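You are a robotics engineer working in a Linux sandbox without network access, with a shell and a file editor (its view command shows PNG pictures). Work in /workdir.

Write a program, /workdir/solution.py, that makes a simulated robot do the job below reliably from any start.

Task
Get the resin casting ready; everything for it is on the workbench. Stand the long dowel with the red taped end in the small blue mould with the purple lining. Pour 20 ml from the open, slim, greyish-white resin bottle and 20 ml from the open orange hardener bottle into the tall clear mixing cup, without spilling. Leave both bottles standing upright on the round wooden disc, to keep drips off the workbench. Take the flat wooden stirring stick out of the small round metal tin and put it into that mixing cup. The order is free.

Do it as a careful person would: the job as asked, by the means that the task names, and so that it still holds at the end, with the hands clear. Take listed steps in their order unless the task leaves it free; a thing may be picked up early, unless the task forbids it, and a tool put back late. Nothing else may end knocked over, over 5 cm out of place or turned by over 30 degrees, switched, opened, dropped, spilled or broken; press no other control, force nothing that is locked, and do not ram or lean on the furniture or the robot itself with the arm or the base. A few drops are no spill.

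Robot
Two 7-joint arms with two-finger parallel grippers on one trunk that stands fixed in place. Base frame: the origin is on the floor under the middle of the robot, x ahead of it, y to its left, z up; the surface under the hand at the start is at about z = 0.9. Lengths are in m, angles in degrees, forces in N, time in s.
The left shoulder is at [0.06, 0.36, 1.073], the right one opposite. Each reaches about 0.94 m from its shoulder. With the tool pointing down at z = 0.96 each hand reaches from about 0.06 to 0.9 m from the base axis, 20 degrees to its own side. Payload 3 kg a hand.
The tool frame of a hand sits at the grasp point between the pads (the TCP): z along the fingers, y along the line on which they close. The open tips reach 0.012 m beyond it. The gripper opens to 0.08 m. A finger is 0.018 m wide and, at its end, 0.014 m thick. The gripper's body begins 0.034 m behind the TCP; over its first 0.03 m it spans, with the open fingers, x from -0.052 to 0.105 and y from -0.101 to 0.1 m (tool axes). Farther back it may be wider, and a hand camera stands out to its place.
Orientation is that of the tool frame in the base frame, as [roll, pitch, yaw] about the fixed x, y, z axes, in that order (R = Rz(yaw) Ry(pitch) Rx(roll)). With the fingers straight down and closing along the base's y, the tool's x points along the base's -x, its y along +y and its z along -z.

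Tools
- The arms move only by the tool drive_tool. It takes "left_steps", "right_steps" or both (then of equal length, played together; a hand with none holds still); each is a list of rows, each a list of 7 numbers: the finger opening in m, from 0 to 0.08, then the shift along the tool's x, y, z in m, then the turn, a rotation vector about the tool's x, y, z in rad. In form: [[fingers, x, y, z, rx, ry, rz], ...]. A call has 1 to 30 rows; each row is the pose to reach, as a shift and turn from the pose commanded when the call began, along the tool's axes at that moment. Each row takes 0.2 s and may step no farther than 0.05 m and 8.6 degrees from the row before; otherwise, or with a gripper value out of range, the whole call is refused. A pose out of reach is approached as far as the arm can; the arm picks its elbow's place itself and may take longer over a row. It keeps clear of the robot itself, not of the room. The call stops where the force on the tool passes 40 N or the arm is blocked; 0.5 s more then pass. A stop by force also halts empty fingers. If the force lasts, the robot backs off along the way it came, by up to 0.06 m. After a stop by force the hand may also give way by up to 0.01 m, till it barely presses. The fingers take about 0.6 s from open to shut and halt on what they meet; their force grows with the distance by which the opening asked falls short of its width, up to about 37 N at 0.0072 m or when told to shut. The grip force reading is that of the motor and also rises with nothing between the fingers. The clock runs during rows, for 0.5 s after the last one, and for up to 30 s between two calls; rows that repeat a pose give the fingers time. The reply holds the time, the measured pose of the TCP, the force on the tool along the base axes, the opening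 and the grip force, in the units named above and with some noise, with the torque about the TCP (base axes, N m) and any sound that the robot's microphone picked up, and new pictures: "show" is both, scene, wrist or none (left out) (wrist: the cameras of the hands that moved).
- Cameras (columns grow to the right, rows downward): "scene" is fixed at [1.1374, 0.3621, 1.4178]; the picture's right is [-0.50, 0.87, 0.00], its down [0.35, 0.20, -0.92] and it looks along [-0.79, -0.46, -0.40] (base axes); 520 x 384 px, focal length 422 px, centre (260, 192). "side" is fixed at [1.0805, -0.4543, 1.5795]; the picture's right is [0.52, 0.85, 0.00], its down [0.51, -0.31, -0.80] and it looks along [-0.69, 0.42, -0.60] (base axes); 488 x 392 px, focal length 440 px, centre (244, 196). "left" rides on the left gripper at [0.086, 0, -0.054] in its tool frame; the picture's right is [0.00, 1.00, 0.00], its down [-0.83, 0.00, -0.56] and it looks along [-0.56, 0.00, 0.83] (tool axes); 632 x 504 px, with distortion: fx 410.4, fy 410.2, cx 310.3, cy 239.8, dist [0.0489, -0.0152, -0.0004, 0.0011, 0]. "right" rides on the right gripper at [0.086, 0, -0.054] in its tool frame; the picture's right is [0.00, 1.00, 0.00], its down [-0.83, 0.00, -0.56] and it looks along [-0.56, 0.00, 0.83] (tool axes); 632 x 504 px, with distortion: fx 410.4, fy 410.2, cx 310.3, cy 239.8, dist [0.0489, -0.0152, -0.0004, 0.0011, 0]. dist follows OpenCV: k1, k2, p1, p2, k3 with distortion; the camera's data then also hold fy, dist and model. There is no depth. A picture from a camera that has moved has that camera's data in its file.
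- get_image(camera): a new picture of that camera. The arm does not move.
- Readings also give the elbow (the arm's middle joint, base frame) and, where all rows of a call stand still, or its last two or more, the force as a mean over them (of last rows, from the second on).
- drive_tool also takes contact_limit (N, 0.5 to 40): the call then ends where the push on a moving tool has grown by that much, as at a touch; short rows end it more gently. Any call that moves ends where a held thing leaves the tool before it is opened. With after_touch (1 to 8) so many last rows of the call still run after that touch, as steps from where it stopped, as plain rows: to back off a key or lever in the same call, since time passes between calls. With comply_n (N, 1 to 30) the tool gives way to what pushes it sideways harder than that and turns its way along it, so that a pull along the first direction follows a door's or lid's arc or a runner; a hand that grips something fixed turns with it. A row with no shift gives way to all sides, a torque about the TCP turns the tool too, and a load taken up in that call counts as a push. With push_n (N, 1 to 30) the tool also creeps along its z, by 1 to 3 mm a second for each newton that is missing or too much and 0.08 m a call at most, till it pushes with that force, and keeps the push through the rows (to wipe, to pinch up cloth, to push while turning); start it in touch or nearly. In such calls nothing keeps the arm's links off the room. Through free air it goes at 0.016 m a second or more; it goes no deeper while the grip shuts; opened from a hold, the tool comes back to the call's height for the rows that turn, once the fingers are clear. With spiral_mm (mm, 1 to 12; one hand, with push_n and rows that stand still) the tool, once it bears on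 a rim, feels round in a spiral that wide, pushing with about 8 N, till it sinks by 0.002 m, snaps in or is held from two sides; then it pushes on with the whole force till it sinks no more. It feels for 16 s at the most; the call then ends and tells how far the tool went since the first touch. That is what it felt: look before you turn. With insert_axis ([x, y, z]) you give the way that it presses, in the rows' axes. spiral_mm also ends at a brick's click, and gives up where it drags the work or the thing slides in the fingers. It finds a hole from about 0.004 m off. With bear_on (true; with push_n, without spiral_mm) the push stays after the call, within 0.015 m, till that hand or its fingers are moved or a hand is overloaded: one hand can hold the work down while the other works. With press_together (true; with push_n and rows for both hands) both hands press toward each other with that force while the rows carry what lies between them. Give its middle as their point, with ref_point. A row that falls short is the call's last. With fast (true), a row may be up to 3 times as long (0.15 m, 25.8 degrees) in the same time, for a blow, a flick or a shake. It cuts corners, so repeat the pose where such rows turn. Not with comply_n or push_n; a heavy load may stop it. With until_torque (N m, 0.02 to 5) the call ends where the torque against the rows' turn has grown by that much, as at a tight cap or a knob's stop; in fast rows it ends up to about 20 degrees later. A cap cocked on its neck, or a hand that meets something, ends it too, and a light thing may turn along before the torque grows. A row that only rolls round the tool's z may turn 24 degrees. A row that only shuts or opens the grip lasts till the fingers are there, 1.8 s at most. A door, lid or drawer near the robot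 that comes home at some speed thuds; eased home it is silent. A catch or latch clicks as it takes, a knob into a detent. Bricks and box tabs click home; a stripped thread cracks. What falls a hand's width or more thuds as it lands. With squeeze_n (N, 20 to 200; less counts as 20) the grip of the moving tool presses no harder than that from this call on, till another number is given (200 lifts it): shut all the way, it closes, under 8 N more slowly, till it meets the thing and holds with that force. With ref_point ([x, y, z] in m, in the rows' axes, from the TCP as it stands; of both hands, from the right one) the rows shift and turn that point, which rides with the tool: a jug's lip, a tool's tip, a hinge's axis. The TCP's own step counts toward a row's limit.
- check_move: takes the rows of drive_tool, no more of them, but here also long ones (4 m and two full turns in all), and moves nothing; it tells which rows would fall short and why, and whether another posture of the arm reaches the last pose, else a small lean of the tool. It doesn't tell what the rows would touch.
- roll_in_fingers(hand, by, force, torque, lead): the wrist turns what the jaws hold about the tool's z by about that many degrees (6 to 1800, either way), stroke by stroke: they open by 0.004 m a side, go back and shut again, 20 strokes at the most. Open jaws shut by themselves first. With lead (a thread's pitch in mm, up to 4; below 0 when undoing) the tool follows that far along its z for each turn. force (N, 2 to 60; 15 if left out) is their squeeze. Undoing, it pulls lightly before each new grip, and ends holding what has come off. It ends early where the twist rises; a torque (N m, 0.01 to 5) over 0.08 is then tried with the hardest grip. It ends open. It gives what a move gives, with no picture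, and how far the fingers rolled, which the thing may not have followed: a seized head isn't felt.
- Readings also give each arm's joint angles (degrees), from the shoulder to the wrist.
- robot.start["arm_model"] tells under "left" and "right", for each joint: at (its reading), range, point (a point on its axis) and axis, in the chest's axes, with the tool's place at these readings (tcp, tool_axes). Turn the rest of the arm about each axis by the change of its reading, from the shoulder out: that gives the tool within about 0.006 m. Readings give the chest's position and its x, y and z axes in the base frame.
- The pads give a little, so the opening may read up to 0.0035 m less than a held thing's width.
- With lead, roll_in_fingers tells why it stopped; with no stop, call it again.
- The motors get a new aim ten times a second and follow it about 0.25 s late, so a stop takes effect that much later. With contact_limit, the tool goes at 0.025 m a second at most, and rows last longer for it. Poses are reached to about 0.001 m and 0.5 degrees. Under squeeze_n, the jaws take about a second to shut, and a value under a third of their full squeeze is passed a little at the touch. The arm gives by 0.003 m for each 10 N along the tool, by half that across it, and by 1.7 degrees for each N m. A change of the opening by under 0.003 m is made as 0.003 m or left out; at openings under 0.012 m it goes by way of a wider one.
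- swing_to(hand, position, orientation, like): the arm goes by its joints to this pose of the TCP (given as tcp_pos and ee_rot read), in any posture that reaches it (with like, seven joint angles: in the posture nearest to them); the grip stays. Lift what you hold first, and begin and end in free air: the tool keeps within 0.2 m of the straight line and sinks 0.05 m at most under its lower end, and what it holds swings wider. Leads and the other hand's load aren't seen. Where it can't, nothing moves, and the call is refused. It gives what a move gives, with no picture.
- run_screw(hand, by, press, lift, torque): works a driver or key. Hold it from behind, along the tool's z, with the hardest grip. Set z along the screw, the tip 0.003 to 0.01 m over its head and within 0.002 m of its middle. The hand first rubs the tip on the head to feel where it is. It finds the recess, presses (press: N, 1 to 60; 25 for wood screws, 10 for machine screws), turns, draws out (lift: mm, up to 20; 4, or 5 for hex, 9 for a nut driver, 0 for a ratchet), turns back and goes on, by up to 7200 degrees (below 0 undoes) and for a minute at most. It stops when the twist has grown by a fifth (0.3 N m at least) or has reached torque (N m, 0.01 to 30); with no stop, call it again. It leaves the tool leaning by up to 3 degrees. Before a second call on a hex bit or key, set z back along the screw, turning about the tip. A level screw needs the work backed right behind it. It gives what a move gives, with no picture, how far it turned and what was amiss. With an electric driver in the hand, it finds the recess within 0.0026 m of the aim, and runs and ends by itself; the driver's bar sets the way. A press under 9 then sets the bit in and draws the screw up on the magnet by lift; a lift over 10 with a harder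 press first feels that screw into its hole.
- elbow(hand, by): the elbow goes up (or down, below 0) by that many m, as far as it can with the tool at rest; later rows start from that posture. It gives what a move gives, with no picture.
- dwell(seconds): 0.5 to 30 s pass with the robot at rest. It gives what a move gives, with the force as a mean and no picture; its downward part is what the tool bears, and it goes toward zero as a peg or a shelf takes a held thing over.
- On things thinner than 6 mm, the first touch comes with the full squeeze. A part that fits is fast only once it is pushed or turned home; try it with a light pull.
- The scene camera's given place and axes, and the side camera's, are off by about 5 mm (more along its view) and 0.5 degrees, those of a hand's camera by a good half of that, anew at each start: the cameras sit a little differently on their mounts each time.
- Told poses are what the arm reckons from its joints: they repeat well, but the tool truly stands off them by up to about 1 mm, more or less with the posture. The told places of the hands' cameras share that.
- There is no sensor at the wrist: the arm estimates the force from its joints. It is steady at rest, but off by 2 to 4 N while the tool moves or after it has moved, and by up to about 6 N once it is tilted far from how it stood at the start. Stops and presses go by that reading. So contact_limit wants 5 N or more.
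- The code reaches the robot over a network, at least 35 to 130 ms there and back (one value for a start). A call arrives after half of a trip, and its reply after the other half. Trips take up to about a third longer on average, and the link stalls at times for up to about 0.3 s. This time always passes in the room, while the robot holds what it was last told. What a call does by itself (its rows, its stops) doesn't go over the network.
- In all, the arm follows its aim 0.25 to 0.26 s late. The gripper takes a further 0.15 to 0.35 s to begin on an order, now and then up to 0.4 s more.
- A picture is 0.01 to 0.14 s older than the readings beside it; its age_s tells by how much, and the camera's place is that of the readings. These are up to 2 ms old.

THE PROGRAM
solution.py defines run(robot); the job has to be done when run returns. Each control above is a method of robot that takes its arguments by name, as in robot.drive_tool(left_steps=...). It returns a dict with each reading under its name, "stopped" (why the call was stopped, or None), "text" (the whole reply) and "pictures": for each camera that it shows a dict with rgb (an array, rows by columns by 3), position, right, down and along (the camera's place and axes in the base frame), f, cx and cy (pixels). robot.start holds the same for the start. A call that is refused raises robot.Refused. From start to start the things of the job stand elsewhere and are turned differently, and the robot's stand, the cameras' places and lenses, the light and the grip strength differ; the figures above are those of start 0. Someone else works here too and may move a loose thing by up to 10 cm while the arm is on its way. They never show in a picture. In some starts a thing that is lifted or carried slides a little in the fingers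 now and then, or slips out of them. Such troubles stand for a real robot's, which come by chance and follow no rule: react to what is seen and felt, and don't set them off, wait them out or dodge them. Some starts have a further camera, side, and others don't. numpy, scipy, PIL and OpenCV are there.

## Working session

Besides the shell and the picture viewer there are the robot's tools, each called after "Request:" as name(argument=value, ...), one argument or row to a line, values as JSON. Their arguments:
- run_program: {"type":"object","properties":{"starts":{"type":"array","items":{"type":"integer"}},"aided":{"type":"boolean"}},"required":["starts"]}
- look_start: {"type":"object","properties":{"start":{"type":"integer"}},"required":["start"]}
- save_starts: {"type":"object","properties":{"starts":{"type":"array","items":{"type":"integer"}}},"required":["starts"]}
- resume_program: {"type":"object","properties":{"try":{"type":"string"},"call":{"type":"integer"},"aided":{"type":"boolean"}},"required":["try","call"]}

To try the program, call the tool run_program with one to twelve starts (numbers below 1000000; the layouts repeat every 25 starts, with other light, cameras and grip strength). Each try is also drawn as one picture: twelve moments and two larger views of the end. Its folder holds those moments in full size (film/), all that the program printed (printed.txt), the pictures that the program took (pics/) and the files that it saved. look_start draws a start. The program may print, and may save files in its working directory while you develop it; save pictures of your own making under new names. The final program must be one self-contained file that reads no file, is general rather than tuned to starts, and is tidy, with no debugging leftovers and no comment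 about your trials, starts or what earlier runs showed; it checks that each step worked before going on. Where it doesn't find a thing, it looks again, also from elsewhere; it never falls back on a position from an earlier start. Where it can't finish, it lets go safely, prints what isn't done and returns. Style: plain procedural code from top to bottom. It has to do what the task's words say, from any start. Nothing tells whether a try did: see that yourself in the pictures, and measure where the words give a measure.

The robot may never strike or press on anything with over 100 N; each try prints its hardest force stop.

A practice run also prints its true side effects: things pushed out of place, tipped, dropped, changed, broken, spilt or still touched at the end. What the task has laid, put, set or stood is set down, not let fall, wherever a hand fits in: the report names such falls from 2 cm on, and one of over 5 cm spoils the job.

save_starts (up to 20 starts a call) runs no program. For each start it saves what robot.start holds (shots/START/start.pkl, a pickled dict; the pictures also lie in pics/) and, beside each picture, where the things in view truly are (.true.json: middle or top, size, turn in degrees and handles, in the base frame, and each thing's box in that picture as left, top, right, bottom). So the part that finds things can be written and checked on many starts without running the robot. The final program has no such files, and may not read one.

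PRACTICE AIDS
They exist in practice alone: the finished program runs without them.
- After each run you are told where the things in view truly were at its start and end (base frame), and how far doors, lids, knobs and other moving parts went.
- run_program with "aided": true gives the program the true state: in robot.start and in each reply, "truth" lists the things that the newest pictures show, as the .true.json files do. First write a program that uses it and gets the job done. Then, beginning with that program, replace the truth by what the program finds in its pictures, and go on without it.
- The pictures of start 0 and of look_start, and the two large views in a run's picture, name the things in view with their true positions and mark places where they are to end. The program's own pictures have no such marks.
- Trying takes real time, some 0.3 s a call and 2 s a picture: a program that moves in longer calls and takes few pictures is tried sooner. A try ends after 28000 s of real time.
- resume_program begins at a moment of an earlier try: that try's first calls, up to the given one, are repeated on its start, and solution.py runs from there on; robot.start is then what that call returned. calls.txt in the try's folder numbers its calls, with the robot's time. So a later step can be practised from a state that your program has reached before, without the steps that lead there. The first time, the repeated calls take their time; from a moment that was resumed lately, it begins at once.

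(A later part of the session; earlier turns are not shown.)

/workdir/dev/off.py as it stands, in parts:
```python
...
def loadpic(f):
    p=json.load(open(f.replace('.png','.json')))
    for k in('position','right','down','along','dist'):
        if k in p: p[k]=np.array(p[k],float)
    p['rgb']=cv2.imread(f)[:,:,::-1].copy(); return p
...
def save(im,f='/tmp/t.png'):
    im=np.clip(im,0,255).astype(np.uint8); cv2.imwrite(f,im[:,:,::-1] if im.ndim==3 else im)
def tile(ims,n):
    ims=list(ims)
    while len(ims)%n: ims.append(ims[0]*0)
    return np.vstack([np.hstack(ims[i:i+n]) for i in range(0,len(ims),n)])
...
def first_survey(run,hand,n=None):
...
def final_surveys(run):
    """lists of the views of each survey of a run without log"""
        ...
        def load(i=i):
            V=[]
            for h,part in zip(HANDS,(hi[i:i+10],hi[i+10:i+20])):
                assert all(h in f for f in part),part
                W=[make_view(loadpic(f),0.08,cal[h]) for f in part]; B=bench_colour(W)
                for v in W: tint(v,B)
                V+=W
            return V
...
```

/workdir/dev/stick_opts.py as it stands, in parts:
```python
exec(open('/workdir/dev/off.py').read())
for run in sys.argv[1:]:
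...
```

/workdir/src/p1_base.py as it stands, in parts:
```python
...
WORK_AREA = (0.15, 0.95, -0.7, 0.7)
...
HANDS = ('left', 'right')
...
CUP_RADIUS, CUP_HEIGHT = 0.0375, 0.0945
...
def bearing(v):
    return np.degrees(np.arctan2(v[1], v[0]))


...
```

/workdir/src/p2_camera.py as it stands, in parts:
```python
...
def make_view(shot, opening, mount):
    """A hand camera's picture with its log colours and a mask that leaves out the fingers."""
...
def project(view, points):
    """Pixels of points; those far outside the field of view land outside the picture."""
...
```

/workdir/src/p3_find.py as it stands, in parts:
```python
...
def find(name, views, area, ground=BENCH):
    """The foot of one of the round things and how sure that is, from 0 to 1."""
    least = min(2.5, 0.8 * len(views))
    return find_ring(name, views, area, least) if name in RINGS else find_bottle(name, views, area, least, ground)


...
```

```bash
cd /workdir; cat dev/off.py; grep -n "cup" src/p3_find.py | head -20; python3 - <<'E'
import cv2, numpy as np
a=[cv2.imread('runs/032_start4201/pics/%s_right.png'%k) for k in ('085','088')]
b=[cv2.imread('runs/032_start4201/pics/%s_right.png'%k) for k in ('169','172')]
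cv2.imwrite('/tmp/m.png',np.vstack([np.hstack(a),np.hstack(b)]))
E
```

```text
import json,glob,pickle,os,sys,time
for f in sorted(glob.glob('/workdir/src/p*.py')): exec(compile(open(f).read(),f,'exec'))
np.set_printoptions(precision=4,suppress=True,linewidth=200)
def loadpic(f):
    p=json.load(open(f.replace('.png','.json')))
    for k in('position','right','down','along','dist'):
        if k in p: p[k]=np.array(p[k],float)
    p['rgb']=cv2.imread(f)[:,:,::-1].copy(); return p
def truth(s):
    T={}
    for f in glob.glob(f'/workdir/shots/{s%25}/pics/*.true.json'):
        for o in json.load(open(f))['things']: T[o['name']]=o
    return T
def start_of(s): return pickle.load(open(f'/workdir/shots/{s%25}/start.pkl','rb'))
def sno(run): return int(run.split('start')[-1])
def save(im,f='/tmp/t.png'):
    im=np.clip(im,0,255).astype(np.uint8); cv2.imwrite(f,im[:,:,::-1] if im.ndim==3 else im)
def tile(ims,n):
    ims=list(ims)
    while len(ims)%n: ims.append(ims[0]*0)
    return np.vstack([np.hstack(ims[i:i+n]) for i in range(0,len(ims),n)])
NAMES={'cup':'mixing cup','disc':'round table top','tin':'stick tin','mould':'silicone mould','resin':'resin bottle','hardener':'hardener bottle'}
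OLD=['/workdir/runs/007_start3']+[f'/workdir/runs/008_start{s}' for s in(1,4,5,6,8,9,10,11,13,14)]
def first_survey(run,hand,n=None):
    n=n or (8 if int(os.path.basename(run)[:3])<12 else 10)
    fs=sorted(f for f in glob.glob(run+f'/pics/*_{hand}.png') if '000_' not in f)[:n]
    V=[make_view(loadpic(f),0.08,np.zeros(6)) for f in fs]
    c='/workdir/dev/cache_'+os.path.basename(run)+hand+'.pkl'
    if os.path.exists(c): M=pickle.load(open(c,'rb'))
    else: M=calibrate(V); pickle.dump(M,open(c,'wb'))
    for v in V: v['eye'],v['axes']=mounted(v,M)
    B=bench_colour(V)
    for v in V: tint(v,B)
    return V,M,B
def load_run(run):
    run='/workdir/runs/'+run if not run.startswith('/') else run
    D=pickle.load(open(run+'/log.pkl','rb')); D['run']=run
    D['pics']=[e for e in D['log'] if e['call']=='get_image']
    for e,f in zip(D['pics'],[f for f in sorted(glob.glob(run+'/pics/*.png')) if '/000_' not in f]): e['file']=f
    return D
def entry_tool(e,h): return frame(e['now'][h+'_tcp_pos'],Rotation.from_euler('xyz',e['now'][h+'_ee_rot'],degrees=True).as_matrix())
def entry_view(D,e):
    h=e['cam']; f=e['file']
    v=make_view(loadpic(f),e['now'][h+'_gripper_width'],D['mount'][h]); tint(v,D['bench'][h]); return v
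def entry_truth(e,name):
    o=[o for o in e['truth'] if o['name']==NAMES.get(name,name)]; return o[0] if o else None
NAMES.update(dowel='taped dowel',stick='stirring stick')
def note(job,*a): pass
def survey_of(run):
    """views of the first survey of a run (cached mounts)"""
    return first_survey(run,'left')[0]+first_survey(run,'right')[0]
ALL=OLD+['/workdir/runs/010_start2','/workdir/runs/010_start7']
def fake_job(s):
    st=start_of(s); job=SimpleNamespace(now=dict(st),arm={h:arm_model(st,h) for h in HANDS},tried=Counter())
    for h in HANDS:
        q=inverse(job.arm[h],frame([0.38,0.55*sign_of(h),1.33],aim(0,90)),np.radians([-15,-35,-15,118,-10,92,-28])); job.now[h+'_joint angles']=np.degrees(q)
    return job
def true_rod(o,L):
    way=np.cos(np.radians(o['tilt']))*heading(o['yaw'])+np.sin(np.radians(o['tilt']))*UP
    return np.array(o['centre'])-0.5*L*way,way
def height_map(C,k=4,extra=()):
    H=np.zeros((160,280))
    ij=lambda p:(min(159,max(0,int(round((p[0]-WORK_AREA[0])/CELL)))),min(279,max(0,int(round((p[1]-WORK_AREA[2])/CELL)))))
    for p in C: H[ij(p)]=max(H[ij(p)],p[2]-BENCH)
    im=cv2.applyColorMap((H/0.17*255).astype(np.uint8),cv2.COLORMAP_TURBO)[:,:,::-1].copy()
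    for p in extra: im[ij(p)]=255
    return cv2.resize(im,None,fx=k,fy=k,interpolation=cv2.INTER_NEAREST)
def surveys(D):
    """list of (entries) of each survey"""
    S=[e for e in D['pics'] if e['tag']=='survey']; n=20 if int(os.path.basename(D['run'])[:3])>=12 else 16
    return [S[i:i+n] for i in range(0,len(S)-n+1,n)]
def truth_in(es,name):
    for e in es:
        o=entry_truth(e,name)
        if o: return o
def crop(v,p,r,size=200):
    c=project(v,np.array([p]))[0]; k=v['K'][0,0]*r/np.linalg.norm(p-v['eye'])
    if not (0<c[0]<632 and 0<c[1]<504): return None
    M=np.array([[size/2/k,0,size/2-c[0]*size/2/k],[0,size/2/k,size/2-c[1]*size/2/k]])
    return cv2.warpAffine(v['rgb'],M,(size,size),flags=cv2.INTER_CUBIC)
def final_surveys(run):
    """lists of the views of each survey of a run without log"""
    run='/workdir/runs/'+run
    cal={h:first_survey(run,h)[1] for h in HANDS}
    fs=[f for f in sorted(glob.glob(run+'/pics/*.png'),key=lambda f:int(os.path.basename(f).split('_')[0])) if '/000_' not in f]
    hi=[f for f in fs if json.load(open(f.replace('.png','.json')))['position'][2]>1.29]
    out=[]
    for i in range(0,len(hi)-19,20):
        def load(i=i):
            V=[]
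            for h,part in zip(HANDS,(hi[i:i+10],hi[i+10:i+20])):
                assert all(h in f for f in part),part
                W=[make_view(loadpic(f),0.08,cal[h]) for f in part]; B=bench_colour(W)
                for v in W: tint(v,B)
                V+=W
            return V
        out.append(load)
    return out
def dev_error(*a): return ''
26:def cup_evidence(view, pixels, seen, step):
27:    """The cup's rim is a thin, bluish line."""
54:RINGS = {'cup': (cup_evidence, (CUP_RADIUS, CUP_HEIGHT), 0.001),
```

View /tmp/m.png

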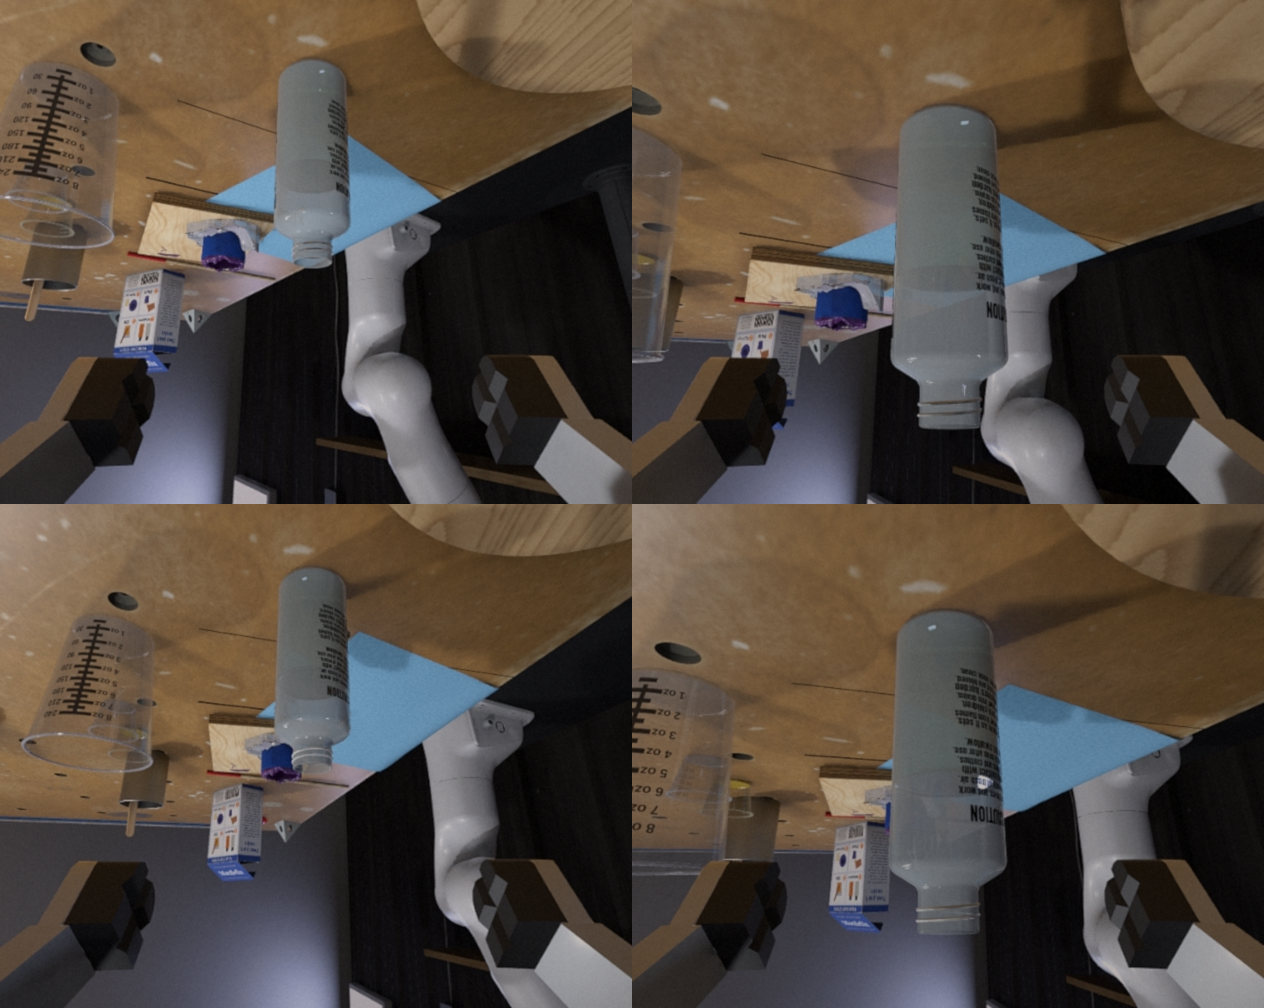

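```bash
cd /workdir; cat > dev/cuplevel.py <<'E'
import sys
exec(open('/workdir/dev/off.py').read())
rows=[]
for run in sys.argv[1:]:
    V=final_surveys(run)[-1]()
    cup=find('cup',V,WORK_AREA)[0]
    path='/workdir/runs/'+run
    cal={h:first_survey(path,h)[1] for h in HANDS}
    fs=sorted(glob.glob(path+'/pics/*.png'),key=lambda f:int(os.path.basename(f).split('_')[0]))
    fs=[f for f in fs if '/000_' not in f]
    cands=[]
    for f in fs[len(fs)*55//100:]:
        h='left' if 'left' in os.path.basename(f) else 'right'
        v=make_view(loadpic(f),0.08,cal[h])
        p=cup+[0,0,0.02]; px=project(v,np.array([p]))[0]; d=v['eye']-p
        if not(50<px[0]<580 and 40<px[1]<340): continue
        az=bearing(d)
        ang=np.radians(az+np.linspace(-75,75,150)); hh=np.linspace(0.06,-0.004,160)
        A,H=np.meshgrid(ang,hh); R=0.0272+(CUP_RADIUS-0.001-0.0272)*H/CUP_HEIGHT
        P=cup+np.stack([R*np.cos(A),R*np.sin(A),H],-1)
        q=project(v,P).astype(np.float32)
        im=cv2.remap(v['rgb'],q[...,0],q[...,1],cv2.INTER_CUBIC)
        g=im.astype(float).mean(-1); ink=np.abs(g-cv2.GaussianBlur(g,(0,0),3))[10:100,40:110].mean()/g.mean()
        low=im[120:140,50:100].astype(float).mean((0,1))
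        if low[0]<1.7*low[1]: continue
        cands.append((ink*np.linalg.norm(d[:2])/np.linalg.norm(d)**2,im,os.path.basename(f)))
    cands.sort(key=lambda c:-c[0])
    im=cv2.resize(cands[0][1],None,fx=2.2,fy=2.2,interpolation=cv2.INTER_CUBIC)
    for k in range(0,60,10):
        y=int((0.06-k/1000)/0.064*159*2.2); cv2.line(im,(0,y),(10,y),(255,255,0),1); cv2.putText(im,str(k),(12,y+4),0,0.35,(255,255,0),1)
    cv2.putText(im,run.split('_')[1]+' '+cands[0][2],(40,14),0,0.45,(255,255,0),1)
    rows.append(im); print(run,flush=True)
save(tile(rows,4),'/tmp/cup.png')
E
python3 dev/cuplevel.py $(cd runs; ls -d 032_* 031_*)
```

```text
031_start3019
031_start3115
031_start3209Traceback (most recent call last):
  File "/workdir/dev/cuplevel.py", line 28, in <module>
    im=cv2.resize(cands[0][1],None,fx=2.2,fy=2.2,interpolation=cv2.INTER_CUBIC)
                  ~~~~~^^^
IndexError: list index out of range
```

```bash
cd /workdir; sed -i 's/if low\[0\]<1.7\*low\[1\]: continue/if int(os.path.basename(f).split("_")[0])<last_pour: continue/' dev/cuplevel.py
python3 - <<'E'
s=open('/workdir/dev/cuplevel.py').read()
s=s.replace("    cands=[]\n","""    cands=[]
    pos=lambda f:json.load(open(f.replace('.png','.json')))['position']
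    hi=[f for f in fs if pos(f)[2]>1.29]; last_pour=int(os.path.basename(hi[-60]).split('_')[0])
""").replace("fs[len(fs)*55//100:]","[f for f in fs if int(os.path.basename(f).split('_')[0])>=last_pour]")
open('/workdir/dev/cuplevel.py','w').write(s)
E
python3 dev/cuplevel.py $(cd runs; ls -d 032_* 031_*)
```

```text
031_start3019
031_start3115
031_start3209
031_start3303
031_start3413
031_start3518
031_start3611
031_start3721
032_start4100
032_start4201
032_start4307
032_start4410
032_start4514
032_start4617
032_start4722
032_start4823
```

View /tmp/cup.png

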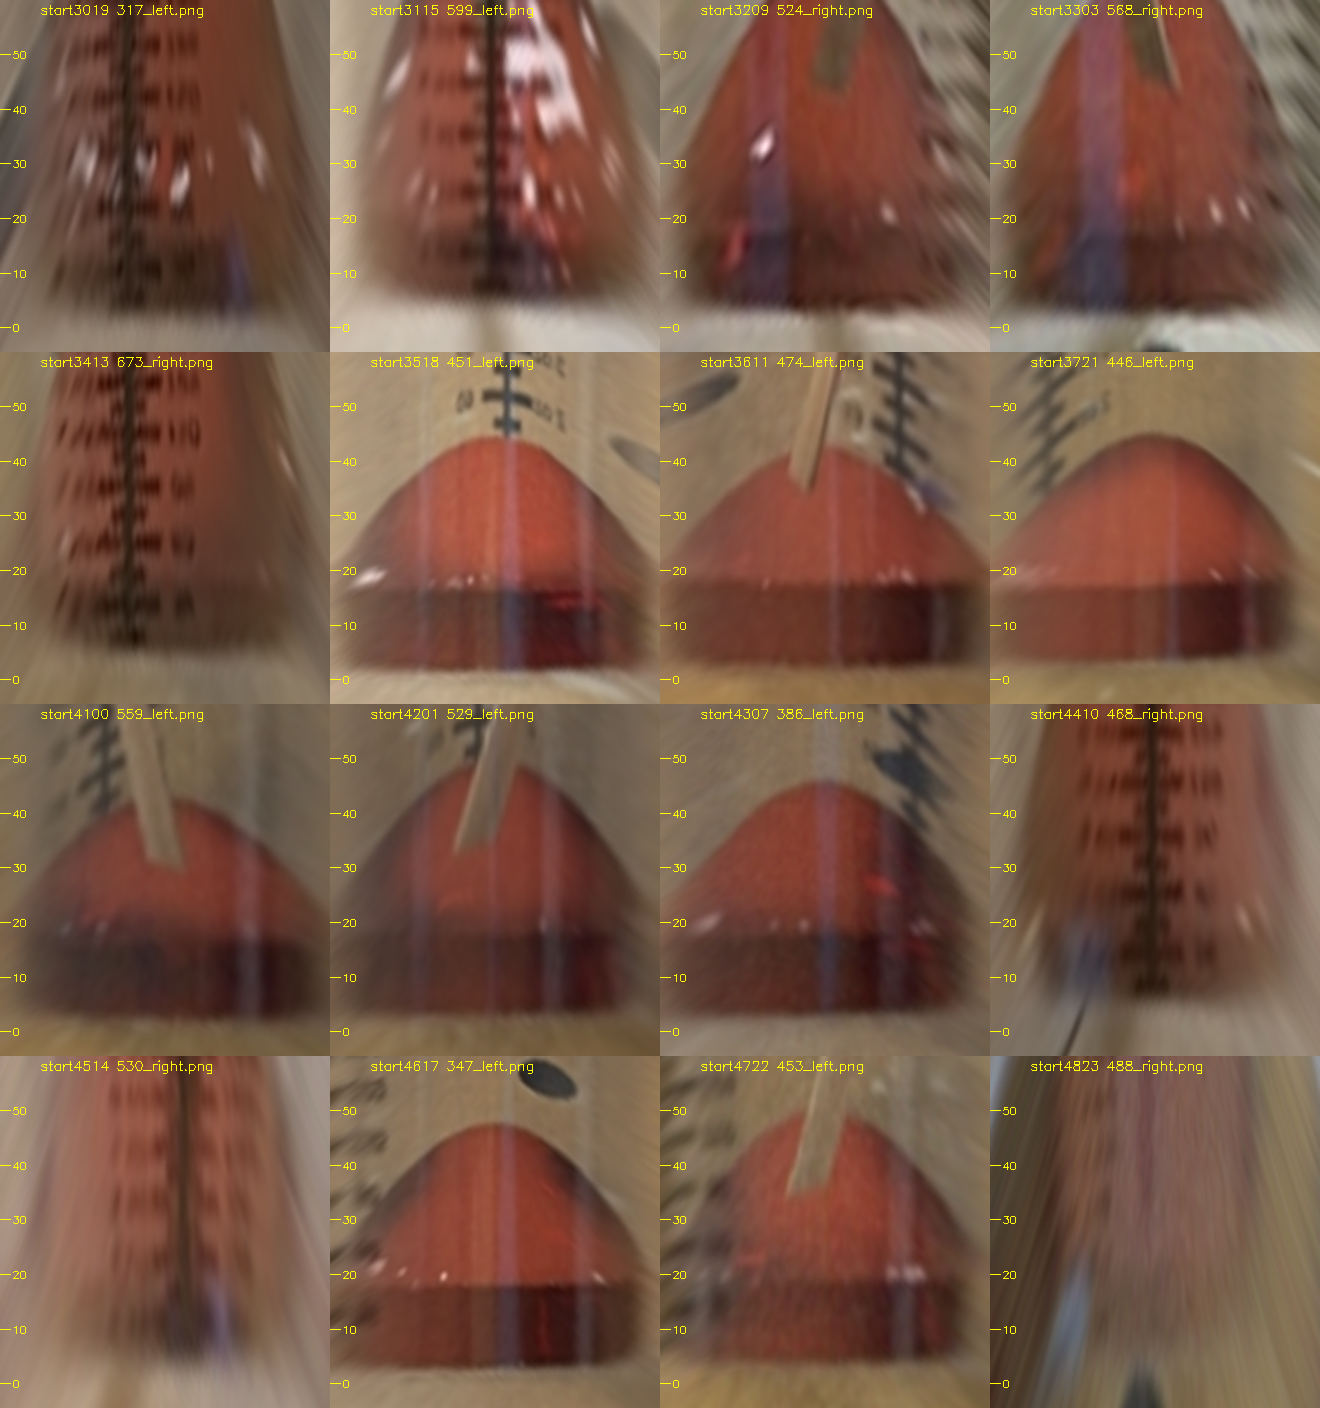

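```bash
cd /workdir; cmp solution.py runs/032_start4823/solution.py && cmp solution.py runs/031_start3019/solution.py && echo "same file as in the last 16 tries"; grep -nE "DEV|dev_|truth|open\(|pickle|imwrite|imread|np\.(load|save)|sleep|TODO|note\(" solution.py; python3 -m pyflakes solution.py 2>/dev/null; python3 -c "import ast;ast.parse(open('solution.py').read());print('parses')"; grep -h Poured runs/03[12]_*/printed.txt | awk '{print $2}' | sort -n | sed -n '1p;$p'; grep -H -E "Setback|Not done|Stopping" runs/03[12]_*/printed.txt | cut -c1-230
```

```text
same file as in the last 16 tries
parses
19.1
21.4
runs/031_start3413/printed.txt:Setback in pouring 20 ml of hardener and standing its bottle on the disc: there is no clear way to pour the hardener
runs/031_start3518/printed.txt:Setback in pouring 20 ml of hardener and standing its bottle on the disc: the right arm stopped: stopped in row 4 (right hand): the held thing left the tool; the commanded pose is now the measured on
runs/032_start4100/printed.txt:Setback in pouring 20 ml of hardener and standing its bottle on the disc: the right arm stopped: stopped in row 4 (right hand): the held thing left the tool; the commanded pose is now the measured on
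runs/032_start4201/printed.txt:Setback in pouring 20 ml of resin and standing its bottle on the disc: the resin bottle is no longer where it was
runs/032_start4410/printed.txt:Setback in standing the dowel in the mould: the right arm did not swing: it found no way there; nothing moved
```

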